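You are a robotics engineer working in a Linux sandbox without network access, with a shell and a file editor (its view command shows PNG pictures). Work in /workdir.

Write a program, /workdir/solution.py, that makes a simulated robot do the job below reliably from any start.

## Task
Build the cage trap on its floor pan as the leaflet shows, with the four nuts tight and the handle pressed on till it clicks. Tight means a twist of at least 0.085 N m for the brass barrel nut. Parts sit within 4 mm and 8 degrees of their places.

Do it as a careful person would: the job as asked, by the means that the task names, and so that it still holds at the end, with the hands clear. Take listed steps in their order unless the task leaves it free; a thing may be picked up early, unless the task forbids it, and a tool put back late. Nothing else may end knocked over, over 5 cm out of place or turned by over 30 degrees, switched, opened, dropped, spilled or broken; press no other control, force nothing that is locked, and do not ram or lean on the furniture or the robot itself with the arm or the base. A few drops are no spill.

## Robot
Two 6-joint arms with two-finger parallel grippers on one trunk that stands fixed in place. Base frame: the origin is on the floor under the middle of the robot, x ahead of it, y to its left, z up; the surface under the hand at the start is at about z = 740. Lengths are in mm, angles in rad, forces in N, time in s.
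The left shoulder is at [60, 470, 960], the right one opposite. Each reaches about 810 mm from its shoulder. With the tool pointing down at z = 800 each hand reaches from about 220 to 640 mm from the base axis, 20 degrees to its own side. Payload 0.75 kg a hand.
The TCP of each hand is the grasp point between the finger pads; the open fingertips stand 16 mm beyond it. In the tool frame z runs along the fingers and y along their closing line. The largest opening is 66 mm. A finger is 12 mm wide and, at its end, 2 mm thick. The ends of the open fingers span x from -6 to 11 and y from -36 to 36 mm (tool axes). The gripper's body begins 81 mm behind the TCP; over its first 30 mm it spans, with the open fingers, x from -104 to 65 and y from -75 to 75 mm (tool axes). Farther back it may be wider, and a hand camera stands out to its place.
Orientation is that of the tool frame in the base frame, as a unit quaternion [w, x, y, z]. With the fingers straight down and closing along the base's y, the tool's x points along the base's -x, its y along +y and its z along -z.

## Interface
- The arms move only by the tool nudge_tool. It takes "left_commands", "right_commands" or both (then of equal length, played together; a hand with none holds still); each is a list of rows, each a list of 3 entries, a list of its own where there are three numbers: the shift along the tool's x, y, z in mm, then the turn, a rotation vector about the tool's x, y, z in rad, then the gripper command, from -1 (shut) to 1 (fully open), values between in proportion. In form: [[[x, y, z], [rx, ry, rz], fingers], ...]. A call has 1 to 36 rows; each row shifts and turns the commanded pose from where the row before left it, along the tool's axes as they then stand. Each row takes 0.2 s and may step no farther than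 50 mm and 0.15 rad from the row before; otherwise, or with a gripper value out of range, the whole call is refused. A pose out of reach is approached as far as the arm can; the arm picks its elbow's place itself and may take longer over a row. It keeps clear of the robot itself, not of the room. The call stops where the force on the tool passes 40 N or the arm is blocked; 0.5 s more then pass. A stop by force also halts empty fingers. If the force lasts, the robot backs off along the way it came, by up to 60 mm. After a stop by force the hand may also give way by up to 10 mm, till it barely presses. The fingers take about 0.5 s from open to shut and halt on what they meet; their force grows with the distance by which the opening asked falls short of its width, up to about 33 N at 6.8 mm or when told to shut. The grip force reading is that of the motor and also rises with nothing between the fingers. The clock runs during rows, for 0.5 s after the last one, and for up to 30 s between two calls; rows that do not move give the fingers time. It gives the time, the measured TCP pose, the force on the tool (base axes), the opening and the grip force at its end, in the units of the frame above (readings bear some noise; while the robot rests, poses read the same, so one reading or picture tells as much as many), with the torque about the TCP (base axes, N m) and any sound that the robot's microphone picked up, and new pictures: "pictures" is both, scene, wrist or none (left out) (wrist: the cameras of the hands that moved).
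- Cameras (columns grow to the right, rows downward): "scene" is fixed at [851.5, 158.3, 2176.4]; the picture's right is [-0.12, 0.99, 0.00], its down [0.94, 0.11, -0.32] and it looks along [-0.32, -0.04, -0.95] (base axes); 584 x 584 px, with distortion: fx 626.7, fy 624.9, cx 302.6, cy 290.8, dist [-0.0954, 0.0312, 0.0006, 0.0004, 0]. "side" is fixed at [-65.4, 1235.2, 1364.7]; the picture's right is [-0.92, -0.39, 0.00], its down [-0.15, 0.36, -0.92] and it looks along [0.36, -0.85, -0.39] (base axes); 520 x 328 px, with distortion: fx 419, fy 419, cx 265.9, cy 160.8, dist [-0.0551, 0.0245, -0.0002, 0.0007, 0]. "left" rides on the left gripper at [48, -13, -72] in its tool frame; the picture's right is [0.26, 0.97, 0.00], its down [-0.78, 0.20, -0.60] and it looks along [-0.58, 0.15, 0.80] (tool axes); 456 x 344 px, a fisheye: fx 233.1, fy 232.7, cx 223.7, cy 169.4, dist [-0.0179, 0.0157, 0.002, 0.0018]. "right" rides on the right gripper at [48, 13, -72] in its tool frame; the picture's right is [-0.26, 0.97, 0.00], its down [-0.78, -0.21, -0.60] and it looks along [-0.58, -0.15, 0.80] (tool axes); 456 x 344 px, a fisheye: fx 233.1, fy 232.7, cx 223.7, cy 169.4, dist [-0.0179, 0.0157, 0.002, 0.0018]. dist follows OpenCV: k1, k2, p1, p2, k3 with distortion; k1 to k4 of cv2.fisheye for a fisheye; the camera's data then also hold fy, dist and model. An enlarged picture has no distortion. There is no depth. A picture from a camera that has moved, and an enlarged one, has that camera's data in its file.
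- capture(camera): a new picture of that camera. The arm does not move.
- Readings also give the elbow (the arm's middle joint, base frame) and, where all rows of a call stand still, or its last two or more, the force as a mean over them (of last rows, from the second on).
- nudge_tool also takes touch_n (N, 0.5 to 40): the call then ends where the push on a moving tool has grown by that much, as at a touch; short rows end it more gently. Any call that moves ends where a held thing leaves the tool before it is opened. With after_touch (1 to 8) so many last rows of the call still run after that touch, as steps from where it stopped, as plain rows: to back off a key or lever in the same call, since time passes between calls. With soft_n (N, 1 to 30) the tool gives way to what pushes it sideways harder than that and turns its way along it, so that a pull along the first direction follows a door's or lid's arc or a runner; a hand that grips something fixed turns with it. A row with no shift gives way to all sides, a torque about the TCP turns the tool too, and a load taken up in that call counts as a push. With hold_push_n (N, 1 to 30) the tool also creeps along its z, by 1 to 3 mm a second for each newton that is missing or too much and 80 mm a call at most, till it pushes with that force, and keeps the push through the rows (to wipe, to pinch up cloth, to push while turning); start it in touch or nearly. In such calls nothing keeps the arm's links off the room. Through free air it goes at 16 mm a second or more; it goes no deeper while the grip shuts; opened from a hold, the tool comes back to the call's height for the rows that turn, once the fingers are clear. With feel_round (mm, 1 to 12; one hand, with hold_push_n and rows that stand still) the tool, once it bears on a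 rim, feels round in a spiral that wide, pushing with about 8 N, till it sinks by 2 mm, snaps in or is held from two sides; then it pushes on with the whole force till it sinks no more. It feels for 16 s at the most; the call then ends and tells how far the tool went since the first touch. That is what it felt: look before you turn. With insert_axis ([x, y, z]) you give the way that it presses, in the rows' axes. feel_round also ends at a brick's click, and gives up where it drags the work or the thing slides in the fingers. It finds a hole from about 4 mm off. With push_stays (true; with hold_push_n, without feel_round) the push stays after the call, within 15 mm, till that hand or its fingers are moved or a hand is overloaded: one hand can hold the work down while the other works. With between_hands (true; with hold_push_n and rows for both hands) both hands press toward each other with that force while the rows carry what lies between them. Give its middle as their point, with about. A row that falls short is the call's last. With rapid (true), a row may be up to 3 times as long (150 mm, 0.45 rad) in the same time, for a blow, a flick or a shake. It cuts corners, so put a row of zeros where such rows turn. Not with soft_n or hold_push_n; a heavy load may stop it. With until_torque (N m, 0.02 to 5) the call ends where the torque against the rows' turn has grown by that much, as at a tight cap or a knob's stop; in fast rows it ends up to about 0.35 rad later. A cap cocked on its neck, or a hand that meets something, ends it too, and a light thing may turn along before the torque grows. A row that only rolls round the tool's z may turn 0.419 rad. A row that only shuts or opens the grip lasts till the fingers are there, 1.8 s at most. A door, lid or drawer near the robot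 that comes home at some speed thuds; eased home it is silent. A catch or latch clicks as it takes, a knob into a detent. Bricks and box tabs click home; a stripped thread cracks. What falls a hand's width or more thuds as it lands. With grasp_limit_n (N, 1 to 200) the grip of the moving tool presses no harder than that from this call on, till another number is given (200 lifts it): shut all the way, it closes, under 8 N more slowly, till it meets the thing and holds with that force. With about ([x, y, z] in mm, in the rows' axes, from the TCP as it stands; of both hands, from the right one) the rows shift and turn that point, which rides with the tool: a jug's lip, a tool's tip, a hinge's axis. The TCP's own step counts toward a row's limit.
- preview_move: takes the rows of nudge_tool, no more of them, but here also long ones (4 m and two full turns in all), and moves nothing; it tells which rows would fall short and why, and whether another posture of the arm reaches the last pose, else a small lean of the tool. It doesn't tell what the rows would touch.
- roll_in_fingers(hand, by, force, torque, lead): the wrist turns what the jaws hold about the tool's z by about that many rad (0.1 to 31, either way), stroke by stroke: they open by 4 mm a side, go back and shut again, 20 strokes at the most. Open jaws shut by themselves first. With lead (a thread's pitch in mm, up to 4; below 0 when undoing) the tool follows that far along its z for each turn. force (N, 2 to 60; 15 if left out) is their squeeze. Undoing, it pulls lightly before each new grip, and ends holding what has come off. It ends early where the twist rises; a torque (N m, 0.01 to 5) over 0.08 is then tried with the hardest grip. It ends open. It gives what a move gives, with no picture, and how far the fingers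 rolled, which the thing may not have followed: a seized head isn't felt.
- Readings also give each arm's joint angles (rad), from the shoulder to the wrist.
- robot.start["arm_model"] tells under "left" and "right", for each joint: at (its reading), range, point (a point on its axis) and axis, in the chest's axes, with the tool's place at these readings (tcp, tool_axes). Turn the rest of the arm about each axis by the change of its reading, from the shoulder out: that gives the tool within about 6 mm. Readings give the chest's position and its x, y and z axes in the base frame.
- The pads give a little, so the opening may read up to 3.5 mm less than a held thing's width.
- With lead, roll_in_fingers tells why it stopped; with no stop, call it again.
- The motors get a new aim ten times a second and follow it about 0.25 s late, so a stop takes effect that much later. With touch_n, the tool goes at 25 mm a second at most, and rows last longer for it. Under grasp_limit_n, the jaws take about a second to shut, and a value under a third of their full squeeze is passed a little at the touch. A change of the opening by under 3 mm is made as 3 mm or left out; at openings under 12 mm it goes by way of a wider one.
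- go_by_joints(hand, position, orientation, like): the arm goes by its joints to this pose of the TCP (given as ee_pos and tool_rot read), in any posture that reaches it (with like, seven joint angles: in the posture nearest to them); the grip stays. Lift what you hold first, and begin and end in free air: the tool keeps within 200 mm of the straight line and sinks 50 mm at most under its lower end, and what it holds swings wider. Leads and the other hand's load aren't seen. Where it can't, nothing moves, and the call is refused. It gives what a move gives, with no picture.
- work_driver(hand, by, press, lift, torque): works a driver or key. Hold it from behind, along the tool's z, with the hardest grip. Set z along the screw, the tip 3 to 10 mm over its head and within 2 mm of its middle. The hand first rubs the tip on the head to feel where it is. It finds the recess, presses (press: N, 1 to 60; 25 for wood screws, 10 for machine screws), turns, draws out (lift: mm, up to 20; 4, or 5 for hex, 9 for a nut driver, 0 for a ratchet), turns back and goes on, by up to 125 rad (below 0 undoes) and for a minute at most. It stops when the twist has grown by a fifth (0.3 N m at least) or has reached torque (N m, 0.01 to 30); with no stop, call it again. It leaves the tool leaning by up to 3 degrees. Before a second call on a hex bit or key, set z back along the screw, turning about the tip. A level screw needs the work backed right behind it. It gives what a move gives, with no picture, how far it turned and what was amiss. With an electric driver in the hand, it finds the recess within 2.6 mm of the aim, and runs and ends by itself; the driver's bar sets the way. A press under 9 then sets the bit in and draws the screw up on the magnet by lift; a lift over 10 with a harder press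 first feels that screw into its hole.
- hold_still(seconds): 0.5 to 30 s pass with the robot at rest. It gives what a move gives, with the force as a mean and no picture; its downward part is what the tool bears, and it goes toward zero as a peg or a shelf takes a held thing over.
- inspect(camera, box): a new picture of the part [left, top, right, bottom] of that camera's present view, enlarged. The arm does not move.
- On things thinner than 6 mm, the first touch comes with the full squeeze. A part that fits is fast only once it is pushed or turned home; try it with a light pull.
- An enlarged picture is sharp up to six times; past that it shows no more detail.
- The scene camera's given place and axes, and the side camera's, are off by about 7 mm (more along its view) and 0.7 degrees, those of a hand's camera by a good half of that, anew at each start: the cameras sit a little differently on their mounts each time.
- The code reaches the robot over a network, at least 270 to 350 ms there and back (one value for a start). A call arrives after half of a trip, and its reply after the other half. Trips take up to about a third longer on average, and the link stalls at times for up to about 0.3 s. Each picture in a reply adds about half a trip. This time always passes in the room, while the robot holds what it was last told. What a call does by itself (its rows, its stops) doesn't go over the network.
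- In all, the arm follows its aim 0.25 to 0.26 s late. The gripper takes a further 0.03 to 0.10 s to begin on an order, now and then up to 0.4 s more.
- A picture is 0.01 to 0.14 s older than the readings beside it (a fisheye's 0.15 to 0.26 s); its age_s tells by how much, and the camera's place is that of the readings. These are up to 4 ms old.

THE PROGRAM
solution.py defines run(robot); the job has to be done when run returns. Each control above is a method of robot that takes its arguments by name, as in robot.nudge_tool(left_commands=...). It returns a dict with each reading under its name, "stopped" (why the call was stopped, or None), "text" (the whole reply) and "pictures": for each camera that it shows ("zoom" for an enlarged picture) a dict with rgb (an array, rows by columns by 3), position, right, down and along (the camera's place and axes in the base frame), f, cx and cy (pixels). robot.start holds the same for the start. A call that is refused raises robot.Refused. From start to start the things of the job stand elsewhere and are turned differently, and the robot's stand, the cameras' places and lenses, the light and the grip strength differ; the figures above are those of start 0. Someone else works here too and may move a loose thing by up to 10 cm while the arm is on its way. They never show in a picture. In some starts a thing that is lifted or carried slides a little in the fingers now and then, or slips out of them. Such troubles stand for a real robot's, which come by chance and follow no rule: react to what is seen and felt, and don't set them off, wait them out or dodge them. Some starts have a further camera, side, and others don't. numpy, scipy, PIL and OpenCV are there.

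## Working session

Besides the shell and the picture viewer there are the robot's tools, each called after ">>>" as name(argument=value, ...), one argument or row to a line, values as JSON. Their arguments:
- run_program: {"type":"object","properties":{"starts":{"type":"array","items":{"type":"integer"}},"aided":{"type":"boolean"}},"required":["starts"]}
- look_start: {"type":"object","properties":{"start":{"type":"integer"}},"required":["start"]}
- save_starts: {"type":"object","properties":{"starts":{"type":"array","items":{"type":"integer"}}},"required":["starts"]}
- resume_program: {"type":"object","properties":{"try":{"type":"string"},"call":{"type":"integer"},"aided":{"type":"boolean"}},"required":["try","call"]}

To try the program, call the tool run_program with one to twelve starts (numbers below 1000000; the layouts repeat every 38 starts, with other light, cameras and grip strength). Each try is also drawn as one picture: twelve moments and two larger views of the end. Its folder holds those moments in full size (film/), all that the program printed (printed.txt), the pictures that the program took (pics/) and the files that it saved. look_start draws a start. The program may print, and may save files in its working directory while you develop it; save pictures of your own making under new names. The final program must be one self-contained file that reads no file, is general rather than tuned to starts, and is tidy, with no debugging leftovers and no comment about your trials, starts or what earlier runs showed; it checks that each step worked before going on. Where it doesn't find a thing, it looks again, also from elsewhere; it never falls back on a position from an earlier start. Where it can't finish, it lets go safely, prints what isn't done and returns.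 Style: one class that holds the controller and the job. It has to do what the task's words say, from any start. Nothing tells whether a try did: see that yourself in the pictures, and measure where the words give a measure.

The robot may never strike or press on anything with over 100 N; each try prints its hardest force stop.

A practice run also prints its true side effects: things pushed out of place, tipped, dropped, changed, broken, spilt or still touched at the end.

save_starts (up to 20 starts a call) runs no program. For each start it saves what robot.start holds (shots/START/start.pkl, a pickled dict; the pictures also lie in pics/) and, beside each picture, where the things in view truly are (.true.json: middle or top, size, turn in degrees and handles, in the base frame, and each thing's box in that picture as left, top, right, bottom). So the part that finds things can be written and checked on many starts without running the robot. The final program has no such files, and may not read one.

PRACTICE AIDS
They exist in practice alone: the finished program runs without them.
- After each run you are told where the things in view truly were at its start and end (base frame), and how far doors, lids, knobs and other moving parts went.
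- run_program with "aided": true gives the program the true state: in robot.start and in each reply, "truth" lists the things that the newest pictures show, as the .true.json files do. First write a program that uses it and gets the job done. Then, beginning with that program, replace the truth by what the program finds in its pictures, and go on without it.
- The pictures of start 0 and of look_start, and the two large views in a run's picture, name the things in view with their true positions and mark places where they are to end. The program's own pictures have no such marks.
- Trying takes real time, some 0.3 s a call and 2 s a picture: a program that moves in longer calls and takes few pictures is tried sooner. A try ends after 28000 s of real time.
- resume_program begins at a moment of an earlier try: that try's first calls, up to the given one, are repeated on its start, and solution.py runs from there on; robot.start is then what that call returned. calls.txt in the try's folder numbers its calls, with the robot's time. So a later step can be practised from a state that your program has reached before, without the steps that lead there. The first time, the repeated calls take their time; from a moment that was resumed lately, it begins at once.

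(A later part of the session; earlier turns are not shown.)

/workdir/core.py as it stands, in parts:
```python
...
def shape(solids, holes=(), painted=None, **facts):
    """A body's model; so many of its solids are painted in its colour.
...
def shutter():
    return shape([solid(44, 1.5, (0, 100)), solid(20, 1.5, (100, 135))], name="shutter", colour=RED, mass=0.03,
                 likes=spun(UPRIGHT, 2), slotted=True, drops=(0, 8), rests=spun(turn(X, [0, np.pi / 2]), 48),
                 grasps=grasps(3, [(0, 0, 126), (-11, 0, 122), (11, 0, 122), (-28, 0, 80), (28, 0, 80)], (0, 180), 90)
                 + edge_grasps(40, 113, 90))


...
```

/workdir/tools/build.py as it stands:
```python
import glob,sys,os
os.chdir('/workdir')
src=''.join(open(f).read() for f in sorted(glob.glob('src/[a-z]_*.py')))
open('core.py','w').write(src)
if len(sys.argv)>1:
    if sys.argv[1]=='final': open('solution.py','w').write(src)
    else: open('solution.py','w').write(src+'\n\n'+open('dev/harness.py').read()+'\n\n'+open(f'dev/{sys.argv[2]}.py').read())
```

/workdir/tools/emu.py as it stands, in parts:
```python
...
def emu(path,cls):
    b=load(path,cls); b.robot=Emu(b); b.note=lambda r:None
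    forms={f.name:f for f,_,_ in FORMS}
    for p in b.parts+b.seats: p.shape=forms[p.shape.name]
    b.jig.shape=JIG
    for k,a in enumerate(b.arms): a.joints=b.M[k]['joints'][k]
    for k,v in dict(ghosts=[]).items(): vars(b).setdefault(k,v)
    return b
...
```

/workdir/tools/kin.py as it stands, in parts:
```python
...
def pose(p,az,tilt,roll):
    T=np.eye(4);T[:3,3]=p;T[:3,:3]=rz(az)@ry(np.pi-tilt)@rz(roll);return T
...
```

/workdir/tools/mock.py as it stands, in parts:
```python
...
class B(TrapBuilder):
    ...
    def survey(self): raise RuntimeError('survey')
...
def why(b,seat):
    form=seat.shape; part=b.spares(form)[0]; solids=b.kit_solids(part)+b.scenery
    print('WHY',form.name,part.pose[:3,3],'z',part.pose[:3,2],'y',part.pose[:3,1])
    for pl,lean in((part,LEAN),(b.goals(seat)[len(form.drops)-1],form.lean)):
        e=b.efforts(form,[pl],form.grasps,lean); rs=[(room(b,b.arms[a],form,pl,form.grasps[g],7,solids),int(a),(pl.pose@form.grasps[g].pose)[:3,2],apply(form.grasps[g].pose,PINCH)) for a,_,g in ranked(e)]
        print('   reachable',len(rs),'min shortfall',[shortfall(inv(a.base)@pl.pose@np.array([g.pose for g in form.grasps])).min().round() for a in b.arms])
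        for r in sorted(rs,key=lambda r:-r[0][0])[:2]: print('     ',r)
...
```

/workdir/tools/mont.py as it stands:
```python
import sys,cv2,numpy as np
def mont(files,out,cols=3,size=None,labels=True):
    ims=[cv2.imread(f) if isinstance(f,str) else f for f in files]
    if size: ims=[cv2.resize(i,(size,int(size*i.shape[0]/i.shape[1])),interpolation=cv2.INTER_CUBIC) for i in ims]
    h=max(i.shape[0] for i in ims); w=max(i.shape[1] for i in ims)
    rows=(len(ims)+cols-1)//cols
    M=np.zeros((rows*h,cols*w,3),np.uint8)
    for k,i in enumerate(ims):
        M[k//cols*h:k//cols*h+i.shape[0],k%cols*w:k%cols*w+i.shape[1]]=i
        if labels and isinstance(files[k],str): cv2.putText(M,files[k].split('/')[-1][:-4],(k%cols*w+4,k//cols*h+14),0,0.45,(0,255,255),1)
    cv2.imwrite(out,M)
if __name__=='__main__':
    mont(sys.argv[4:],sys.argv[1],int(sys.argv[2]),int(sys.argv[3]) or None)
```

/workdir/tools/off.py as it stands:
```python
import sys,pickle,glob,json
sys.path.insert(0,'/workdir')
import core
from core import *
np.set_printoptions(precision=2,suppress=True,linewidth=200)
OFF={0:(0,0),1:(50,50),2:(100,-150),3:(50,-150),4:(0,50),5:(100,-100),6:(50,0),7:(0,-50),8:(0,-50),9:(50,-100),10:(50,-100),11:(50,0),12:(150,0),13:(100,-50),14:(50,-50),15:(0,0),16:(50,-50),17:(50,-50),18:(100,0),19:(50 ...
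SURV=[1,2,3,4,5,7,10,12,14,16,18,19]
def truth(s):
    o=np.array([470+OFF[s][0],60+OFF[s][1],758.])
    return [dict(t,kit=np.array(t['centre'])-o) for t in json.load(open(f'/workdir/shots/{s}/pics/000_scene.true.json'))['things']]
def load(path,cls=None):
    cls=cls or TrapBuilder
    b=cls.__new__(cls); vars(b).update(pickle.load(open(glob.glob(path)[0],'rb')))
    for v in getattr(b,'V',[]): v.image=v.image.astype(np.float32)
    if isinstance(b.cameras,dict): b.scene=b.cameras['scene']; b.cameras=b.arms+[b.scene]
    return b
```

```bash
cd /workdir && cat tools/emu.py tools/mock.py dev/drop.py; ls runs/028_start*/state; cat tools/t_surv.py
```

```text
from off import *
import time,os
OFF.update({20:(50,-50),21:(50,-50),25:(50,-50),31:(50,-50),32:(50,-50),22:(0,0),23:(50,0),24:(50,-150),28:(50,-150),26:(100,0),27:(100,-50),29:(0,-50),30:(0,-50),33:(50,-100)})
class Emu:
    class Refused(Exception): pass
    def __init__(s,b):
        s.b=b; s.n=0; s.T={m['camera']:[dict(t,im=cv2.imdecode(t['jpg'],1)) for t in m['tiles']] for m in b.M}
    def hold_still(s,**k): return s.b.reply
    def inspect(s,camera,box):
        s.n+=1; c=next(c for c in s.b.cameras if c.name==camera); L=c.lens; N=L['rgb'].shape[1]
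        p=(grid(np.linspace(box[0],box[2],9),np.linspace(box[1],box[3],9))-[L['cx'],L['cy']])/L['f']
        rd=norm(p,axis=1,keepdims=True); r=rd.copy(); k1,k2=L['dist'][:2]
        for _ in range(20): r=rd/(1+k1*r**2+k2*r**4)
        q=unit(p)*(np.tan(np.minimum(r,1.3)) if c.moves else r)
        f=N/np.ptp(q,axis=0).max(); cx,cy=N/2-f*(q.max(0)+q.min(0))/2
        u,v=np.meshgrid((np.arange(N)+.5-cx)/f,(np.arange(N)+.5-cy)/f); out=np.zeros((N,N,3),np.uint8); best=np.zeros((N,N))
        for t in s.T[camera]:
            x,y=np.float32(u*t['f']+t['cx']-.5),np.float32(v*t['f']+t['cy']-.5); H=t['im'].shape[0]
            d=np.minimum(np.minimum(x,H-1-x),np.minimum(y,H-1-y)); m=d>best
            if not m.any(): continue
            k=t['f']/f; im=cv2.GaussianBlur(t['im'],(0,0),.45*np.sqrt(k*k-1)) if k>1.15 else t['im']
            out[m]=cv2.remap(im,x,y,cv2.INTER_CUBIC)[m]; best[m]=d[m]
        return dict(pictures=dict(zoom=dict(rgb=out,f=f,cx=cx,cy=cy)))
def emu(path,cls):
    b=load(path,cls); b.robot=Emu(b); b.note=lambda r:None
    forms={f.name:f for f,_,_ in FORMS}
    for p in b.parts+b.seats: p.shape=forms[p.shape.name]
    b.jig.shape=JIG
    for k,a in enumerate(b.arms): a.joints=b.M[k]['joints'][k]
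    for k,v in dict(ghosts=[]).items(): vars(b).setdefault(k,v)
    return b
FORMS=leaflet(); JIG=jig()
"""Kinematic mock: planner, routing and reach on given layouts (no physics, no pictures)."""
from emu import *
import time,traceback,os
VERB=os.environ.get('V')
class Robot:
    class Refused(Exception): pass
    def __init__(s):
        s.q={'left':np.array([.8,-.25,1.85,0,1.5,0]),'right':np.array([-.8,-.25,1.85,0,1.5,0])}; s.cmd={k:chain(v)[-1] for k,v in s.q.items()}; s.open={'left':66,'right':66}; s.t=0; s.n=0; s.width=0; s.pics=0
        s.start=s.reply(); s.start['pictures']={k:dict(position=[0,0,0],right=[1,0,0],down=[0,1,0],along=[0,0,1]) for k in('scene','left','right')}
    def reply(s):
        r=dict(stopped=None,heard='snap',t=s.t)
        for k,q in s.q.items():
            sd=1 if k=='left' else -1; T=shift([60,470*sd,960])@chain(q)[-1]
            r[k+'_ee_pos']=T[:3,3]; r[k+'_tool_rot']=np.roll(Rotation.from_matrix(T[:3,:3]).as_quat(),1); r[k+'_joint angles']=np.insert(q*[-sd,1,1,-sd,1,-sd],2,0); r[k+'_opening']=s.open[k]
            r[k+'_ft_force']=r[k+'_wrist_torque']=[0,0,0]; r[k+'_finger_force']=30
        return r
    def nudge_tool(s,left_commands=None,right_commands=None,rapid=False,**kw):
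        for k,rows in(('left',left_commands),('right',right_commands)):
            for d,w,g in rows or []:
                assert norm(d)<=50*(1+2*rapid) and norm(w)<=.15*(1+2*rapid) and abs(g)<=1 and len(rows)<=36,(d,w,g)
                s.cmd[k]=s.cmd[k]@motion(np.r_[d,w]); c=unchain(s.cmd[k]); tq=gravity_torque(c,0.02); c=c+SAG*tq; f=STICTION+STICTION_GAIN*abs(tq)
                assert abs(c-s.q[k]).max()<1.0,(c,s.q[k])
                s.q[k]=np.clip(s.q[k],c-f,c+f); o=max((g+1)*33,s.width-1) if g>-1 or s.open[k]>s.width else s.open[k]
                if g==-1 and 'grasp_limit_n' not in kw: o=s.open[k]
                s.t+=.2+.4*(o!=s.open[k] and not any(d)); s.open[k]=o
        s.t+=.85; s.n+=1; return s.reply()
class B(TrapBuilder):
    def observe(self,part,cams,*a): self.robot.pics+=len(cams); self.robot.t+=.5*len(cams); return True
    def shut(self,arm,width,sq): self.robot.width=width; super().shut(arm,width,sq)
    def survey(self): raise RuntimeError('survey')
    def track_jig(self,*a): pass
    def draw_board(self): self.trace+=' DRAW'; super().draw_board(); self.trace+='%.0f'%self.board_start[0,3]
    def synchronise(self,arm,q): pass
    def next_move(self,seat):
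        if seat is not getattr(self,'cur',None):
            self.trace+=', ' if getattr(self,'cur',None) and self.cur.shape is seat.shape else ' |'+seat.shape.name.split()[-1][:4]; self.cur=seat
        t=time.process_time(); m=super().next_move(seat); self.tplan+=time.process_time()-t; part=m.part
        self.trace+=f" {m.arm.name[0].upper()}{'' if m.place.seat else 'air' if m.place.aloft else 'down'}{m.place.drop or ''}{'~%.2f/%.1f'%(norm(between(m.hold.pose,m.hold.approach.pose)[3:]),m.hold.approach.room) if m.hold.approach else ''}"+('' if part.shape is seat.shape else f'[{part.shape.name}]')
        if VERB: print('   plan',part.shape.name,m.arm.name,'cost %.1f'%m.cost,'cpu %.1f'%(time.process_time()-t),'pinch',apply(m.hold.pose,PINCH),'z',(part.pose@m.hold.pose)[:3,2],'->',m.place.pose[:3,3],(m.place.pose@m.hold.pose)[:3,2],self.solve(m.arm,m.place.pose@m.hold.pose))
        return m
    def route(self,*a,**k):
        t=time.process_time(); r=super().route(*a,**k); self.troute+=time.process_time()-t; return r
    tplan=troute=0
    def tighten(self,seat):
        part=seat.part; part.pose=rise(NUT_SEAT+8-apply(part.pose,part.shape.middle)[2])@part.pose; super().tighten(seat)
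    flip=True
    def wring(self,*a): super().wring(*a); return True
    def best_stroke(self,seat):
        r=super().best_stroke(seat)
        if not r or sys._getframe(1).f_code.co_name!="tighten": return r
        self.trace+=f" ({r[0].name[0]}{np.ptp(r[2]):.1f}/{np.degrees(np.arccos(-r[1].pose[2,2])):.0f})"; return r
    def recover(self):
        e=f' ERR[{sys.exc_info()[1]}]'.replace('there is no way to bring the ','no way ').replace(' to its place','')
        if 'no way' in e and not self.trace.rstrip('+').endswith(e) and os.environ.get('WHY'): why(self,next(s for s in self.seats if not s.done))
        self.trace+='+' if self.trace.rstrip('+').endswith(e) else e
        if VERB: traceback.print_exc()
        if os.environ.get('DUMP'):
            tb=sys.exc_info()[2]
            while tb.tb_next: tb=tb.tb_next
            pickle.dump((self,{k:v for k,v in tb.tb_frame.f_locals.items() if isinstance(v,(np.ndarray,Record,float,int))}),open(os.environ['DUMP'],'wb')); sys.exit()
        super().recover()
def room(b,arm,form,place,hold,play,solids):
    solids=solids+placed(place.pose,form.solids)
    q=b.solve(arm,b.stations(place.pose@hold.pose,b.lift(place),hold.steep)); pts,g=b.hand_points(arm,hold.width+play); out=[]
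    for i,qq in enumerate(q):
        P=apply(b.tool(arm,qq),pts); d=distance(solids,P)-g; k=d.argmin(); out.append((round(float(d[k]),1),i,pts[k],P[k]))
    return round(float(min(b.clearance(arm,q,solids,hold.width+play,limit=1).min(),100*b.leeway(q).min())),1),min(out,key=lambda o:o[0]),round(float(b.leeway(q).min()),2)
def why(b,seat):
    form=seat.shape; part=b.spares(form)[0]; solids=b.kit_solids(part)+b.scenery
    print('WHY',form.name,part.pose[:3,3],'z',part.pose[:3,2],'y',part.pose[:3,1])
    for pl,lean in((part,LEAN),(b.goals(seat)[len(form.drops)-1],form.lean)):
        e=b.efforts(form,[pl],form.grasps,lean); rs=[(room(b,b.arms[a],form,pl,form.grasps[g],7,solids),int(a),(pl.pose@form.grasps[g].pose)[:3,2],apply(form.grasps[g].pose,PINCH)) for a,_,g in ranked(e)]
        print('   reachable',len(rs),'min shortfall',[shortfall(inv(a.base)@pl.pose@np.array([g.pose for g in form.grasps])).min().round() for a in b.arms])
        for r in sorted(rs,key=lambda r:-r[0][0])[:2]: print('     ',r)
def loose_for(s,b,rng):
    L=pickle.load(open('/workdir/v/loose2.pkl','rb'))
    if s in (1,2,4,7,10,14,16,19): return L[s]
    if os.path.exists(f'/workdir/v/loose_{s}.pkl'): return pickle.load(open(f'/workdir/v/loose_{s}.pkl','rb'))
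    out=[]
    if s<20:
        for t in truth(s):
            for n in('nut','bait cup'):
                if t['name'].endswith(n): out.append((n,shift([*t['kit'][:2],float(ground(t['kit']))])))
    return out
def trial(s,off=None):
    rng=np.random.default_rng(s); r=Robot(); b=B(r); dx,dy=off or OFF.get(s) or OFF[s%20]; to_kit=shift([-470.-dx,-60-dy,-758]); b.scenery=ROOM+placed(to_kit,STAND); b.trace=''
    st=load('/workdir/runs/014_start1/state/*cal.pkl')
    for a,o in zip(b.arms,st.arms):
        a.base=to_kit@a.nominal_base@motion(rng.normal(0,[6,6,6,.005,.005,.005])); a.zero=rng.normal(0,[.015,.008,.01,.045,.03,.05]); a.mount=o.nominal_mount
    L=loose_for(s,b,rng)
    for p in b.parts:
        k=next((k for k,(n,_) in enumerate(L) if n==p.shape.name),None)
        if p.pose is None and k is not None: p.pose=L.pop(k)[1]
    for p in b.parts:
        while p.pose is None:
            far=rng.random()<.2 and p.shape.name!='nut'
            xy=[rng.uniform(85,150),rng.uniform(-150,150)] if far else [rng.uniform(-225,-30),rng.uniform(-430,60)]
            rests=p.shape.rests; edge=ground(np.array(xy))<0
            R=turn(Z,rng.uniform(0,7))@(np.eye(4) if not edge or rng.random()<.4 else turn(Y,rng.choice([-1,1])*np.pi/2) if p.shape.name!='bait cup' else np.eye(4))
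            T=shift([*xy,0])@R@shift(-p.shape.paint.mean(0)); P=apply(T,p.shape.skin)
            if len(set(ground(apply(T,p.shape.paint))))>1: continue
            T=rise((ground(P)-P[:,2]).max())@T
            if apply(T,p.shape.skin)[:,2].min()<ground(np.array(xy))+1 and distance(b.kit_solids()[1:]+ROOM[1:],apply(T,p.shape.skin)).min()>14: p.pose=T
    t0=time.time(); ok=True
    for a in b.arms: b.note(r.reply()); a.command=a.joints; b.park(a)
    while True:
        try: b.assemble(); break
        except RuntimeError as e:
            ok=False; b.trace+=f' FAIL[{e}]'; seat=next(s for s in b.seats if not s.done)
            p=seat.part or next((a.held for a in b.arms if a.held),None) or b.spares(seat.shape)[0]; p.pose=seat.pose; seat.part=p; seat.done=True
            for a in b.arms: a.held=None; b.loosen(a,66)
    print(s,(dx,dy),'OK' if ok else 'FAILED',f'sim {r.t:.0f} calls {r.n} pics {r.pics} cpu {time.time()-t0:.0f} plan {b.tplan:.0f} route {b.troute:.0f}',b.trace,flush=True)
if __name__=='__main__':
    for a in sys.argv[1:]:
        v=[int(x) for x in a.split(',')]; trial(v[0],v[1:] or None)
def mosaic(b, c):
    local = apply(inv(b.camera_pose(c)), grid(np.arange(-260, 201, 20), np.arange(-500, 501, 20), (-18, 40)))
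    local = local[local[:, 2] > 0.4 * norm(local, axis=1)]
    size = np.array(c.lens['rgb'].shape[1::-1]); px = b.raw_pixels(c, local); px = px[((px > 0) & (px < size)).all(1)]
    side = 104 if c.moves else 132; step = side - 12; out = []
    for cell in np.unique((px - px.min(0)) // step, axis=0):
        corner = np.clip(px.min(0) + cell * step - 6, 0, size - side)
        p = b.robot.inspect(camera=c.name, box=[int(v) for v in (*corner, *(corner + side))])['pictures']['zoom']
        out.append(dict(jpg=cv2.imencode('.jpg', p['rgb'], [1, 97])[1], f=p['f'], cx=p['cx'], cy=p['cy'], box=[int(v) for v in (*corner, *(corner + side))]))
    return dict(camera=c.name, joints=[a.joints for a in b.arms], tiles=out)


DROPS = {58: [('shutter', 'air'), ('treadle', 0), ('nut', 0)], 62: [('guard', 'air'), ('lever', 0), ('cup', 0)],
         59: [('shutter', 2), ('handle', 0), ('roof', 0)], 60: [('guard', -2), ('roof', 'air')],
         61: [('long', 2), ('handle', 'air')], 64: [('end', 2), ('lever', 'air')],
         65: [('long', 'air'), ('shutter', -2)], 67: [('long', -2), ('end', -2), ('nut', 'air')]}


def drop(b, name, mode):
    seat = next(s for s in b.seats if name in s.shape.name); form = seat.shape
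    log('=====', form.name, mode)
    for _ in range(5):
        try:
            b.seek(form)
            m = next(filter(None, (b.plan(p, b.goals(seat), 3) for p in b.spares(form))))
            part, arm = m.part, m.arm
            b.take(arm, part, m.hold); break
        except RuntimeError: b.recover()
    try:
        b.glide(arm, rise(28) @ b.tool(arm), touching=True); part.entry = 0
        if mode == 'air':
            places = [p for p in b.stopovers(part) if p.aloft and p.pose[0, 3] > -170]
            e = b.efforts(form, places, [m.hold], 0, .15)[int(arm is b.arms[1]), :, 0]
            b.travel(arm, b.solve(arm, places[e.argmin()].pose @ inv(arm.grip)))
        elif mode:
            b.glide(arm, shift(mode * part.pose[:3, 1]) @ b.tool(arm))
        b.send(arm, arm.command[None], arm.width + 8)
        b.send(arm, np.array([arm.command] * 3))
        b.send(arm, arm.command[None], 0)
        log('let go', arm.opening, part.pose[:3, 3])
    except RuntimeError: pass
    b.recover()
    for a in b.arms: b.park(a)
    b.M = [mosaic(b, c) for c in b.cameras]; b.truth = PX.truth; b.save('drop_' + name); b.M = []
    fails = 0
    for _ in range(8):
        try:
            b.searches = 6 * (part.pose is None and fails > 0) ; b.whim = .5 * fails
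            if part.pose is None and not any(b.confirm(part, place, b.cameras) for place in part.haunts[::-1]):
                part.pose, part.entry = None, 0
                for a in b.arms: b.park(a)
                b.survey()
            if part.pose is None: print(name, mode, 'NOT FOUND'); b.parts.remove(part) if 0 else None; part.pose = shift([0, 0, -500]); return
            log('found', part.pose[:3, 3], part.pose[2, :3], 'true', b.true(part), apply(part.pose, form.middle))
            m = b.clearing_move([part])
            if not m: print(name, mode, 'NO WAY'); return
            log('PLAN', m.arm.name, m.hold.width, apply(m.hold.pose, PINCH), (part.pose @ m.hold.pose)[:3, 2], 'air' * m.place.aloft, m.place.pose[:3, 3], m.cost, m.hold.room)
            b.carry(m)
            if not b.holder(part) and not hasattr(m, 'next_hold'): print(name, mode, 'recovered', fails); return
        except RuntimeError as e:
            fails += 1; print('  ', str(e)[:70])
            with contextlib.suppress(RuntimeError): b.recover()
            if fails > 3: break
    print(name, mode, 'FAILED')
    for a in b.arms:
        if a.held: b.loosen(a, 66)


def run(robot):
    b = Dev(robot)
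    try:
        b.prepare()
        for name, mode in DROPS[START]: drop(b, name, mode)
    except Exception:
        log(traceback.format_exc()); print(traceback.format_exc()[-300:])
    log('END')
runs/028_start58/state:
0127_drop_shutter.pkl
0190_drop_treadle.pkl
0260_drop_nut.pkl

runs/028_start59/state:
0127_drop_shutter.pkl
0201_drop_handle.pkl
0272_drop_roof.pkl

runs/028_start60/state:
0121_drop_guard.pkl
0188_drop_roof.pkl

runs/028_start61/state:
0123_drop_long.pkl
0187_drop_handle.pkl

runs/028_start62/state:
0124_drop_guard.pkl
0206_drop_lever.pkl
0365_drop_cup.pkl

runs/028_start64/state:
0126_drop_end.pkl
0199_drop_lever.pkl

runs/028_start65/state:
0119_drop_long.pkl
0217_drop_shutter.pkl

runs/028_start67/state:
0129_drop_long.pkl
0204_drop_end.pkl
0271_drop_nut.pkl
from emu import *
from mont import mont
class B(TrapBuilder):
    def register(self,views):
        ok=super().register(views)
        if not ok: print('  register failed',views[0].camera.name)
        return ok
    def recognise(self,views,form,spot,*a):
        t=time.time(); fit=super().recognise(views,form,spot,*a)
        if form.name=='bait cup': print('  cup twins',[(round(f.match,2),f.count,self.rate([self.outline(v, form, f.pose, self.kit_solids()) for v in views], UPRIGHT, 1, 999).round(3)) for f in self.align_twins(views,form,fit.pose,spread(1,.02),self.kit_solids())])
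        0; os.environ.get('V') and print('  ',form.name,spot,fit.pose[:3,3],round(fit.match,2),fit.count)
        view=max(views,key=lambda v:len(self.outline(v,form,fit.pose,self.kit_solids()).points))
        im=np.ascontiguousarray(np.clip(view.image,0,255).astype(np.uint8)[:,:,::-1]); c=self.project(view,apply(fit.pose,form.middle)); r=int(view.focal*(8+.6*np.ptp(form.corners,axis=0).max())/norm(spot-view.pose[:3,3])); k=150/(2*r)
        im=cv2.resize(cv2.getRectSubPix(im,(2*r,2*r),tuple(map(float,c))),(150,150),interpolation=cv2.INTER_AREA)
        for u,w in (self.outline(view,form,fit.pose,self.kit_solids()).pixels-c)*k+74.5: cv2.circle(im,(int(u*16),int(w*16)),4,(0,255,0) if fit.match>.9*MATCH and fit.score>form.distinct else (0,0,255),-1,cv2.LINE_AA,4)
        cv2.putText(im,f'{self.s} {form.name[-4:]} {fit.match:.2f} {fit.score:.2f} {np.degrees(np.arccos(fit.pose[2,2])):.0f}',(2,12),0,.42,(0,255,255)); cv2.putText(im,f'{time.time()-t:.1f}s {fit.count} {spot[0]:.0f},{spot[1]:.0f}',(2,146),0,.4,(0,255,255))
        if os.environ.get('ALL') or (fit.score>.6*form.distinct and not (fit.score>.27 and is_upright(fit.pose) and form.colour is not GREY)): ims.append(im)
        return fit
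ims=[]; res=pickle.load(open('/workdir/v/loose3.pkl','rb')) if os.path.exists('/workdir/v/loose3.pkl') else {}
for s in [int(a) for a in sys.argv[2:]]:
    b=emu(f'/workdir/runs/0*_start{s}/state/*screen.pkl',B); b.s=s; t=time.time()
    for p in b.parts:
        if p.shape.name in os.environ.get('LOSE','').split(',') and not any(q.pose is None and q.shape is p.shape for q in b.parts): b.parts.append(varied(p,pose=None))
    for n in filter(None,os.environ.get('FORGET','').split(',')): L=[p for p in b.parts if p.shape.name==n]; L[s%len(L)].pose=None
    b.survey()
    print(s,round(time.time()-t,1),'pics',b.robot.n,'missing',[p.shape.name for p in b.parts if p.pose is None],flush=True)
    res[s]=[(p.shape.name,p.pose) for p in b.parts if not p.home]
    print('   ',' '.join(f'{n[-4:]}{q[:3,3].round().astype(int).tolist()}{"" if is_upright(q) else "*"}' for n,q in res[s] if q is not None))
    pickle.dump(res[s],open(f'/workdir/v/loose_{s}.pkl','wb'))
mont(ims,f'/workdir/v/{sys.argv[1]}.png',10)
```

```bash
cd /workdir && cat tools/off.py && cat src/c_motion.py
```

```text
import sys,pickle,glob,json
sys.path.insert(0,'/workdir')
import core
from core import *
np.set_printoptions(precision=2,suppress=True,linewidth=200)
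OFF={0:(0,0),1:(50,50),2:(100,-150),3:(50,-150),4:(0,50),5:(100,-100),6:(50,0),7:(0,-50),8:(0,-50),9:(50,-100),10:(50,-100),11:(50,0),12:(150,0),13:(100,-50),14:(50,-50),15:(0,0),16:(50,-50),17:(50,-50),18:(100,0),19:(50,-150)}
SURV=[1,2,3,4,5,7,10,12,14,16,18,19]
def truth(s):
    o=np.array([470+OFF[s][0],60+OFF[s][1],758.])
    return [dict(t,kit=np.array(t['centre'])-o) for t in json.load(open(f'/workdir/shots/{s}/pics/000_scene.true.json'))['things']]
def load(path,cls=None):
    cls=cls or TrapBuilder
    b=cls.__new__(cls); vars(b).update(pickle.load(open(glob.glob(path)[0],'rb')))
    for v in getattr(b,'V',[]): v.image=v.image.astype(np.float32)
    if isinstance(b.cameras,dict): b.scene=b.cameras['scene']; b.cameras=b.arms+[b.scene]
    return b
class TrapBuilder:
    """The controller and the job. A step that fails raises RuntimeError and is then tried again."""

    def __init__(self, robot):
        self.robot = robot
        self.random = np.random.default_rng(0)
        self.jig = Record(shape=jig(), pose=np.eye(4))
        self.parts, self.seats = [], []
        for form, homes, seats in leaflet():
            self.parts += [varied(home or site(0, 0, 0), shape=form, pose=home and home.pose, home=home, haunts=[])
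                           for home in homes]
            self.seats += [varied(seat, shape=form, part=None, done=False, moves=0, failures=0, just_failed=False)
                           for seat in seats]
        self.scenery, self.clicked, self.searches = [], False, 0
        self.board_start = np.eye(4)
        self.whim = 0.0  # how much chance has a say in the choice of a grasp
        self.daring = DARING[0]
        self.finger, self.limbs = finger_skin(), [(link, skin([limb], 30)) for link, limb in LIMBS[1:]]
        *self.arms, self.scene = self.cameras = [self.new_camera(name) for name in ("left", "right", "scene")]
        self.note(robot.start)

    def new_camera(self, name):
        """A camera as the robot reports it. An arm and the camera on its hand share one record."""
        start = self.robot.start
        picture = start["pictures"][name]
        camera = Record(name=name, moves=name in ("left", "right"), lens=picture, joints=None, sightings=[],
                        nominal_base=self.picture_pose(picture), nominal_mount=np.eye(4), error=np.zeros(18),
                        doubt=np.r_[[15] * 3, [0.02] * 3, [1e-6] * 12], balance=np.ones(3))
        if camera.moves:
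            camera.side = 1 if name == "left" else -1
            camera.command = self.joint_reading(camera, start)
            tool = self.shoulder(camera) @ chain(camera.command)[-1]
            camera.nominal_mount, camera.nominal_base = inv(tool) @ camera.nominal_base, self.shoulder(camera)
            camera.doubt = np.r_[[10] * 3, [0.007] * 3, 0.015, 0.012, 0.015, 0.05, 0.04, 0.05, [4] * 3, [0.006] * 3]
            camera.jaws, camera.miss, camera.miss_doubt = WIDE, 0 * MISS_SIZE, np.diag(MISS_SIZE ** 2)
            camera.palm = palm_skin(camera.side)
            camera.held = camera.grip = camera.width = camera.skew = None
        camera.base, camera.mount, camera.zero = camera.nominal_base, camera.nominal_mount, np.zeros(6)
        camera.covariance = np.diag(camera.doubt ** 2)
        return camera

    # ------------------------------------------------------------ readings

    @staticmethod
    def picture_pose(picture):
        pose = shift(picture["position"])
        pose[:3, :3] = Rotation.from_matrix([picture[key] for key in ("right", "down", "along")]).as_matrix().T
        return pose

    def joint_reading(self, arm, reply):
        """An arm's joint angles, fused with its tool's pose since both are rounded."""
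        tool = shift(reply[arm.name + "_ee_pos"])
        tool[:3, :3] = Rotation.from_quat(np.roll(reply[arm.name + "_tool_rot"], -1)).as_matrix()
        joints = np.delete(reply[arm.name + "_joint angles"], 2) * [-arm.side, 1, 1, -arm.side, 1, -arm.side]
        frames = self.shoulder(arm) @ chain(joints)
        scale = np.repeat([100, 1], 3)
        slopes, miss = jacobian(frames) / scale, between(frames[-1], tool) / scale
        return joints + np.linalg.solve(slopes @ slopes.T + np.eye(6), slopes @ miss)

    def note(self, reply):
        self.reply, self.read_at = reply, time.process_time()
        self.clicked |= any(sound in str(reply.get("heard")) for sound in ("snap", "click"))
        for arm in self.arms:
            arm.joints, arm.opening = self.joint_reading(arm, reply), reply[arm.name + "_opening"]
            if arm.held:
                arm.held.pose = self.tool(arm) @ arm.grip

    @staticmethod
    def shoulder(arm):
        """The shoulder in the robot's base frame."""
        return shift([60, 470 * arm.side, 960])

    def other(self, arm):
        return self.arms[arm is self.arms[0]]

    @staticmethod
    def frames(arm, joints=None):
        return arm.base @ chain((arm.joints if joints is None else joints) + arm.zero)

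    def tool(self, arm, joints=None):
        return self.frames(arm, joints)[..., -1, :, :]

    @staticmethod
    def solve(arm, tools, lean=LEAN):
        """The joint readings that put the tool at these poses, leaning it if they are too far."""
        point = arm.grip[:3, 3] if arm.held and arm.held.shape.lean else PINCH
        return unchain(leaned(inv(arm.base) @ tools, lean, point)) - arm.zero

    @staticmethod
    def leeway(joints):
        """How far each posture is from the joints' limits and from the hand meeting its own forearm."""
        fold = 2.2 - 0.47 * np.clip(1.5 * np.cos(joints[..., 5] - np.pi) - 0.2, 0, 1) - joints[..., 4]
        return np.minimum(np.minimum(joints - JOINT_LOW, JOINT_HIGH - joints).min(-1), fold)

    # ------------------------------------------------------------ collisions

    def arm_solids(self, arm, joints=None, opening=None, lens=True):
        frames = self.frames(arm, joints)
        hand = PALM + LENS[arm.side] * lens + finger_solids(arm.opening if opening is None else opening)
        return placed(frames[-1], hand) + [placed(frames[link], [limb])[0] for link, limb in LIMBS]

    def kit_solids(self, *without):
        bodies = [body for body in [self.jig] + self.parts
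                  if body.pose is not None and not any(body is each for each in without)]
        return [each for body in bodies for each in placed(body.pose, body.shape.solids)]

    def obstacles(self, arm, *without):
        return self.kit_solids(arm.held, *without) + self.scenery + self.arm_solids(self.other(arm))

    def hand_points(self, arm, opening):
        """Points on the hand for each opening, and the gap that each point has to keep: least at the fingertips."""
        points = np.concatenate([self.finger * [1, -1, 1], self.finger, arm.palm])
        travel = np.repeat(grid([0], (-0.5, 0.5, 0), [0]), [len(self.finger), len(self.finger), len(arm.palm)], 0)
        return points + np.multiply.outer(opening, travel), 0.8 + 0.055 * (16 - points[:, Z])

    def clearance(self, arm, postures, solids, opening, limit=12.0, loaded=False):
        """The room that the arm has in each posture, with or without its load. A lack counts least at the tips."""
        frames = self.frames(arm, np.atleast_2d(postures))
        groups = [(5, *self.hand_points(arm, opening))] + [(link, points, 15) for link, points in self.limbs]
        groups += [(5, apply(arm.grip, arm.held.shape.skin), 1)] if loaded and arm.held else []
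        points = np.concatenate([apply(frames[:, link], local) for link, local, _ in groups], 1)
        gaps = np.concatenate([np.broadcast_to(gap, local.shape[-2]) for _, local, gap in groups])
        room = distance(solids, points.reshape(-1, 3), limit + 15).reshape(len(frames), -1) - gaps
        spikes = distance(PALM + LENS[arm.side], apply(inv(frames[:, -1]), SPIKES).reshape(-1, 3), limit + 15) - 8
        spikes = np.minimum(spikes, 2 * spikes).reshape(len(frames), -1)
        return np.c_[room, room * (1 + gaps / 10), spikes].min(1)

    def sweep(self, arm, start, end, step):
        """Postures on the straight way in joint space, about a step (mm at the hand) apart."""
        count = int(2 + abs(end - start) @ [600, 500, 400, 150, 250, 120] / step)
        return np.linspace(start, end, count)

    def course(self, arm, postures, goal, jaws):
        """How far each posture's tool is from the start and from the goal, and the jaws there: they change halfway."""
        ends = self.tool(arm, np.array([arm.joints, goal]))[:, :3, 3]
        away = norm(self.tool(arm, postures)[:, None, :3, 3] - ends, axis=2)
        return away, np.where(away[:, 0] < away[:, 1], arm.jaws, arm.jaws if arm.held else jaws)

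    def route(self, arm, goal, jaws=WIDE, margin=14.0, attempts=120):
        """Postures that lead round all obstacles to the goal, or None."""
        solids, ends = self.obstacles(arm), np.array([arm.joints, goal])

        def room_at(postures):
            opening = arm.opening if arm.held else self.course(arm, postures, goal, jaws)[1]
            return self.clearance(arm, postures, solids, opening, margin + 1, True)

        end_room, lowest = room_at(ends) - 1, self.tool(arm, ends)[:, Z, 3].min()

        def is_free(start, end):
            postures = self.sweep(arm, start, end, 4)
            needed = np.minimum((end_room + 0.12 * self.course(arm, postures, goal, jaws)[0]).min(1), margin)
            if self.leeway(postures).min() < min(self.leeway(ends).min(), 0) - 0.02:
                return False
            for stride in (22, 4):
                if ((room := room_at(postures[::stride])) < needed[::stride]).any():
                    return False
            narrow = room.repeat(4)[:len(postures)] < 6
            return not (narrow.any() and (room_at(postures[narrow]) < needed[narrow]).any())

        if is_free(*ends):
            return [goal]
        trees = [[[ends[0]]], [[ends[1]]]]
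        for attempt in range(attempts):
            side, scale = attempt % 2, attempt // 2
            branch = trees[side][self.random.integers(len(trees[side])) * (scale > 5)]
            offset = self.random.normal(0, 5 * (scale % 20), 3) + [-12 * (scale % 5), 0, 45 + 40 * (scale % 5)]
            via = self.solve(arm, shift(offset) @ self.tool(arm, branch[-1]))
            via += self.random.normal(0, 0.015 * (scale % 20), 6)
            via = np.clip(via, JOINT_LOW + 0.05, JOINT_HIGH - [0.05, 0.05, 0.05, 0.05, 0.4 * (scale % 2), 0.05])
            if self.tool(arm, via)[Z, 3] > min(lowest, 200) and is_free(branch[-1], via):
                trees[side].append(branch + [via])
                for partner in sorted(trees[1 - side], key=lambda other: len(other) + norm(other[-1] - via))[:5]:
                    if is_free(via, partner[-1]):
                        return (branch + [via] + partner[::-1])[::1 - 2 * side][1:]
        return None

    # ------------------------------------------------------------ motion

    def synchronise(self, arm, joints):
        """Gives the arm an absolute command, from which rows can be reckoned anew."""
        joints = joints.clip(JOINT_LOW - 0.03, JOINT_HIGH + 0.03)
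        pose = self.shoulder(arm) @ chain(joints)[-1]
        position, orientation = pose[:3, 3].tolist(), np.roll(Rotation.from_matrix(pose[:3, :3]).as_quat(), 1).tolist()
        with contextlib.suppress(self.robot.Refused):
            self.note(self.robot.go_by_joints(hand=arm.name, position=position, orientation=orientation,
                                              like=list(self.reply[arm.name + "_joint angles"])))
            arm.command = joints

    def at_ease(self, arm):
        """The command that keeps the arm where it is, without pushing."""
        return arm.joints - SAG * self.burden(arm, arm.joints)

    @staticmethod
    def burden(arm, postures):
        return gravity_torque(postures, arm.held.shape.mass if arm.held else 0)

    def send(self, arm, commands, jaws=None, **options):
        """Plays one row for each joint command, with the jaws' opening for each row or for all."""
        tools = chain(np.vstack([arm.command, commands]))[:, -1]
        steps = between(np.eye(4), inv(tools[:-1]) @ tools[1:]).round(7)
        jaws = np.broadcast_to(arm.jaws if jaws is None else jaws, len(steps))
        rows = [[step[:3].tolist(), step[3:].tolist(), float(min(2 * gap / WIDE - 1, 1))]
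                for step, gap in zip(steps, jaws)]
        if (norm(steps.reshape(-1, 2, 3), axis=2) > [49, 0.148]).any():
            options["rapid"] = True
        for first in range(0, len(rows), 36):
            self.note(self.robot.nudge_tool(**{arm.name + "_commands": rows[first:first + 36]}, **options))
            last = min(first + 36, len(rows)) - 1
            arm.command, arm.jaws = commands[last], jaws[last]
            if self.reply["stopped"]:
                reason, arm.command = self.reply["stopped"], arm.joints
                self.synchronise(arm, self.at_ease(arm))
                raise RuntimeError(f"the {arm.name} arm was stopped: {reason}")

    def follow(self, arm, postures, jaws=None, touching=False, rest=False, **options):
        """Moves through the postures, one a row, and stands still wherever the jaws are to change.

        The commands make up for sag, for friction and for the miss, which each free move tells more about.
        """
        torque = self.burden(arm, postures)
        heading = np.clip(np.diff(postures, axis=0, prepend=[arm.joints]) / LEAST_STEP, -1, 1)
        friction = STICTION + STICTION_GAIN * abs(torque)
        effects = np.concatenate([inv(jacobian(chain(postures.clip(JOINT_LOW, JOINT_HIGH)))),
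                                  [np.eye(6)] * len(postures), heading[:, None] * np.eye(6)], 1)
        memory = MISS_MEMORY ** np.arange(1, len(postures) + 1)[:, None]
        commands = postures - SAG * torque + heading * friction - np.einsum("nk,nkj->nj", memory * arm.miss, effects)
        arm.miss = memory[-1] * arm.miss
        arm.miss_doubt *= np.outer(memory[-1], memory[-1])
        arm.miss_doubt += np.diag((1 - memory[-1] ** 2) * MISS_SIZE ** 2)

        jaws = np.broadcast_to(arm.jaws if jaws is None else jaws, len(postures))
        pauses = np.flatnonzero(np.r_[np.diff(jaws, prepend=arm.jaws), rest])
        self.send(arm, np.insert(commands, pauses, np.vstack([arm.command, commands])[pauses], 0),
                  np.insert(jaws, pauses, jaws.take(pauses, mode="clip")), **options)
        if not touching:
            self.expect(arm, postures[-1], 16)
            effect, noise = effects[-1], 0.0007 + (1 - abs(heading[-1])) * friction[-1]
            gain = arm.miss_doubt @ effect @ inv(effect.T @ arm.miss_doubt @ effect + np.diag(noise ** 2))
            arm.miss += gain @ (arm.joints - postures[-1])
            arm.miss_doubt -= gain @ effect.T @ arm.miss_doubt

    def expect(self, arm, posture, mm):
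        if not is_near(self.tool(arm), self.tool(arm, posture), mm, 0.1):
            raise RuntimeError(f"the {arm.name} hand is held up")

    def paced(self, arm, postures, mm, rad):
        """A dense path resampled to rows of at most this shift and turn, easing in and out."""
        tools = self.tool(arm, postures)
        steps = between(tools[:-1], tools[1:])
        rows = np.max([norm(steps[:, :3], axis=1) / mm, norm(steps[:, 3:], axis=1) / rad,
                       abs(np.diff(postures, axis=0)).max(1) / (2 * rad)], 0)
        clock = np.r_[0, np.cumsum(rows + 1e-6)]
        count = np.arange(np.ceil(clock[-1] + 1.2) if clock[-1] > 0.3 else 1)
        ticks = np.cumsum(np.minimum(np.minimum(0.6 + count, 0.4 + 0.4 * count[::-1]), 1))
        return np.stack([np.interp(ticks / ticks[-1] * clock[-1], clock, column) for column in postures.T], 1)

    def travel(self, arm, goal, jaws=WIDE, margin=14.0):
        """Moves through free air to a posture and comes to rest; the other arm makes way if need be."""
        other, stops = self.other(arm), self.route(arm, goal, jaws, margin)
        if stops is None and not other.held and (way := self.route(other, self.lookout(other))):
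            self.traverse(other, way)
            stops = self.route(arm, goal, jaws, margin)
        if stops is None:
            raise RuntimeError(f"the {arm.name} arm has no free way")
        self.traverse(arm, stops, jaws)

    def traverse(self, arm, stops, jaws=WIDE):
        way = np.concatenate([self.sweep(arm, a, b, 10) for a, b in itertools.pairwise([arm.joints] + stops)])
        rows = self.paced(arm, way, *((32, 0.16) if arm.held else (45, 0.25)))
        self.follow(arm, rows, self.course(arm, rows, stops[-1], jaws)[1], rest=True)

    def lookout(self, arm):
        """The posture beside the board from which an idle arm's camera overlooks it."""
        return self.solve(arm, shift([-160, 530 * arm.side, 260]) @ turn(Z, -1.5 * arm.side) @ turn(Y, np.pi))

    def park(self, arm):
        if abs(arm.joints - self.lookout(arm)).max() > 0.1:
            self.travel(arm, self.lookout(arm))

    def line(self, arm, goal):
        """The postures on the tool's straight way to a pose."""
        start = self.tool(arm)
        postures = self.solve(arm, motion(np.linspace(0, 1, 20)[:, None] * between(start, goal), start[:3, 3]) @ start)
        if self.leeway(postures).min() < -0.07 or abs(np.diff(postures, axis=0)).max() > 0.5:
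            raise RuntimeError(f"the {arm.name} arm does not reach")
        return postures

    def glide(self, arm, goal, pace=15.0, **options):
        """Moves the tool straight to a pose, by this many mm a row."""
        self.follow(arm, self.paced(arm, self.line(arm, goal), pace, 0.1), **options)

    def settle(self, arm, goal, tolerance, points=PINCH[None]):
        """Corrects the tool's pose till these of its points are within a tolerance (x, y, z), or it meets something."""
        for most in (12, 9, 8, 7, 7):
            self.expect(arm, self.solve(arm, goal), most)
            misses = apply(self.tool(arm), points) - apply(goal, points)
            if self.reply[arm.name + "_ft_force"] @ unit(misses.mean(0)) > 9:
                self.send(arm, self.at_ease(arm)[None])
                return
            if norm(misses / tolerance, axis=1).max() < 1:
                return
            self.follow(arm, self.solve(arm, goal)[None])

    def shut(self, arm, width, squeeze):
        """Shuts the fingers and checks that they have met something of this width."""
        self.send(arm, arm.command[None], 0, grasp_limit_n=squeeze)
        if not max(width - 5, 0.9) < arm.opening < width + 4:
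            met = arm.opening
            self.loosen(arm, max(width, met) + 10)
            self.back_off(arm)
            raise RuntimeError(f"the {arm.name} hand shut to {met} mm instead of {width} mm")

    def loosen(self, arm, opening):
        """Stops pushing, then opens the fingers."""
        commands, arm.held = np.array([self.at_ease(arm)] * 2), None
        self.send(arm, commands, [arm.jaws, opening])

    def back_off(self, arm):
        """Draws the open hand back along its fingers, or upward if there is no room behind it."""
        goals = backed(self.tool(arm), BACK, [0, 1, 4])
        room = self.clearance(arm, self.solve(arm, goals), self.obstacles(arm), arm.opening, 1)
        self.glide(arm, goals[room.clip(max=-2).argmax()], rest=True)
```

```bash
cd /workdir && python3 tools/build.py && cd tools && cat > t_drop.py <<'E'
from mock import *
def go(path,name,cls=TrapBuilder):
    b=emu('/workdir/runs/'+path,cls)
    part=next((p for p in b.parts if name in p.shape.name and p.pose is None),None)
    t=time.time(); b.survey(); print('survey',round(time.time()-t,1),None if part.pose is None else (part.pose[:3,3],part.pose[:3,:3].T))
    return b,part
if __name__=='__main__':
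    b,part=go('028_start58/state/*shutter.pkl','shutter')
    seat=next(s for s in b.seats if s.shape is part.shape)
    why(b,seat)
    pickle.dump({k:v for k,v in vars(b).items() if k not in('robot','note','M')},open('/workdir/v/sh58.pkl','wb'))
E
OMP_NUM_THREADS=1 timeout 500 python3 t_drop.py; grep -n -A8 "=====" ../runs/028_start58/log.txt | cut -c1-200 | head -20; ls ../runs/028_start58 ../runs/028_start58/film
```

```text
survey 7.1 (array([-98.96,   3.23,   8.07]), array([[ 0.94, -0.33,  0.08],
       [-0.09, -0.  ,  1.  ],
       [-0.33, -0.94, -0.03]]))
WHY shutter [-98.96   3.23   8.07] z [-0.33 -0.94 -0.03] y [-0.09 -0.    1.  ]
   reachable 32 min shortfall [np.float64(-25.0), np.float64(-200.0)]
      ((-0.9, (-1.6, 2, array([ 8.5, 25.5, 16. ]), array([-161.69, -100.15,   -0.81])), 0.47), 1, array([ 0.09,  0.  , -1.  ]), array([ -0.,   2., 113.]))
      ((-0.9, (-1.6, 2, array([ -2.5, -25.5,  16. ]), array([-161.69, -100.15,   -0.81])), 0.1), 1, array([ 0.09,  0.  , -1.  ]), array([  0.,   2., 113.]))
   reachable 121 min shortfall [np.float64(-4.0), np.float64(-138.0)]
      ((1.0, (2.7, 1, array([-2.5,  5. , 16. ]), array([ -10.6 , -115.  ,  148.35])), 0.42), 1, array([ 0.5 , -0.  , -0.87]), array([  0.,   0., 126.]))
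      ((1.0, (2.7, 1, array([ 8.5, -5. , 16. ]), array([ -10.6 , -115.  ,  148.35])), 0.37), 1, array([ 0.5 ,  0.  , -0.87]), array([  0.,   0., 126.]))
49:[80 t137 w261] ===== shutter air
50-[81 t148 w268]     l traverse<travel<take<drop 9 at [-111.5  244.9  174.1] miss [ 0.1 -0.1 -1.5  3.3  0.7  0.3] F [-1.4  1.7 -1.6] [0.03 0.06 0.02] o 23.0
51-[83 t148 w272] observe <genexpr> shutter True match 0.73 0.73 0.74 0.72 407 step [ 0.  -2.7  0.1 40.   2.5  1.5] at [-105.   242.3   67.6] true [-105.  242.   67.]
52-[84 t151 w274]     l glide<take<drop 3 at [-107.6  239.2  150.7] miss [ 0.5  0.2 -0.  -4.2 -1.   4.8] F [-1.9  1.4 -0.1] [-0.01  0.02  0.  ] o 23.0
53-[85 t152 w275]     l glide<take<drop 4 at [-105.7  239.9  125.4] miss [-0.8 -0.1 -0.7  0.5  2.6 -0.6] F [ 1.  -0.3  1.3] [0.04 0.05 0.  ] o 23.0
54-[86 t154 w279] shut left (3, 200) 2.2 32.8 F [ 1.1 -0.7  3.4] [0.03 0.16 0.06]
55-[87 t155 w283]     l glide<drop<<module> 4 at [-106.3  240.6  150. ] miss [-0.4  0.3 -2.7  0.2  0.8  2.4] F [ 0.4 -0.3 -3.4] [-0.04 -0.05 -0.03] o 2.2 part [-105.7  245.8   25.5]
56-[88 t162 w290]     l traverse<travel<drop 26 at [-94.3 103.4 292.5] miss [ 0.4  0.1 -2.7  5.1  1.2 -1. ] F [-3.6  1.9 -2.4] [ 0.04 -0.07  0.04] o 2.2 part [-72.2  55.8 179.5]
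57-[89 t163 w292] SOUND None thud
--
74:[144 t200 w409] ===== treadle 0
75-[145 t214 w419]     l traverse<travel<take<drop 13 at [-190.8  163.7   50.1] miss [ 0.8  0.2 -0.9  5.  -1.4  2.6] F [ 0.2 -1.3  1.1] [ 0.01 -0.04  0.08] o 23.0
76-[147 t214 w425] observe <genexpr> treadle True match 0.78 0.79 0.79 0.79 633 step [ 0.3 -0.3  0.3 -0.5  0.5  0.8] at [-144.7  122.2   20.3] true [-145.  123.   20.]
77-[148 t217 w427]     l glide<take<drop 3 at [-171.8  163.4   37.6] miss [-0.2  0.2  1.6  4.  -1.4 -0.5] F [-1.4  0.8  1.7] [ 0.04 -0.08  0.05] o 23.0
78-[149 t219 w428]     l glide<take<drop 4 at [-151.5  162.7   21.4] miss [ 0.3 -0.5  0.6  0.1 -2.4 -1.7] F [-0.2  1.6  2.6] [ 0.02 -0.09  0.04] o 23.0
79-[150 t220 w430] shut left (3, 200) 1.9 33.4 F [-1.1  2.6  1.5] [ 0.01 -0.04  0.1 ]
80-[151 t222 w434]     l glide<drop<<module> 4 at [-151.2  162.6   47.6] miss [ 0.1  0.2 -1.   2.8  0.4 -1.8] F [ 0.7 -2.  -3.3] [ 0.04 -0.11 -0.02] o 1.9 part [-144.7  121.6   35.3]
81-[154 t226 w438] let go 0.0 [-144.64  121.74   35.89]
82-[154 t226 w438] RECOVER NoneType: None
--
../runs/028_start58:
calls.txt
dbg
film
film.png
log.txt
mov.pkl
obs.pkl
pics
printed.txt
replies.txt
solution.py
state

../runs/028_start58/film:
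00_0s.png
01_18s.png
02_40s.png
03_75s.png
04_93s.png
05_111s.png
06_137s.png
07_173s.png
08_215s.png
09_271s.png
10_320s.png
11_366s.png
```

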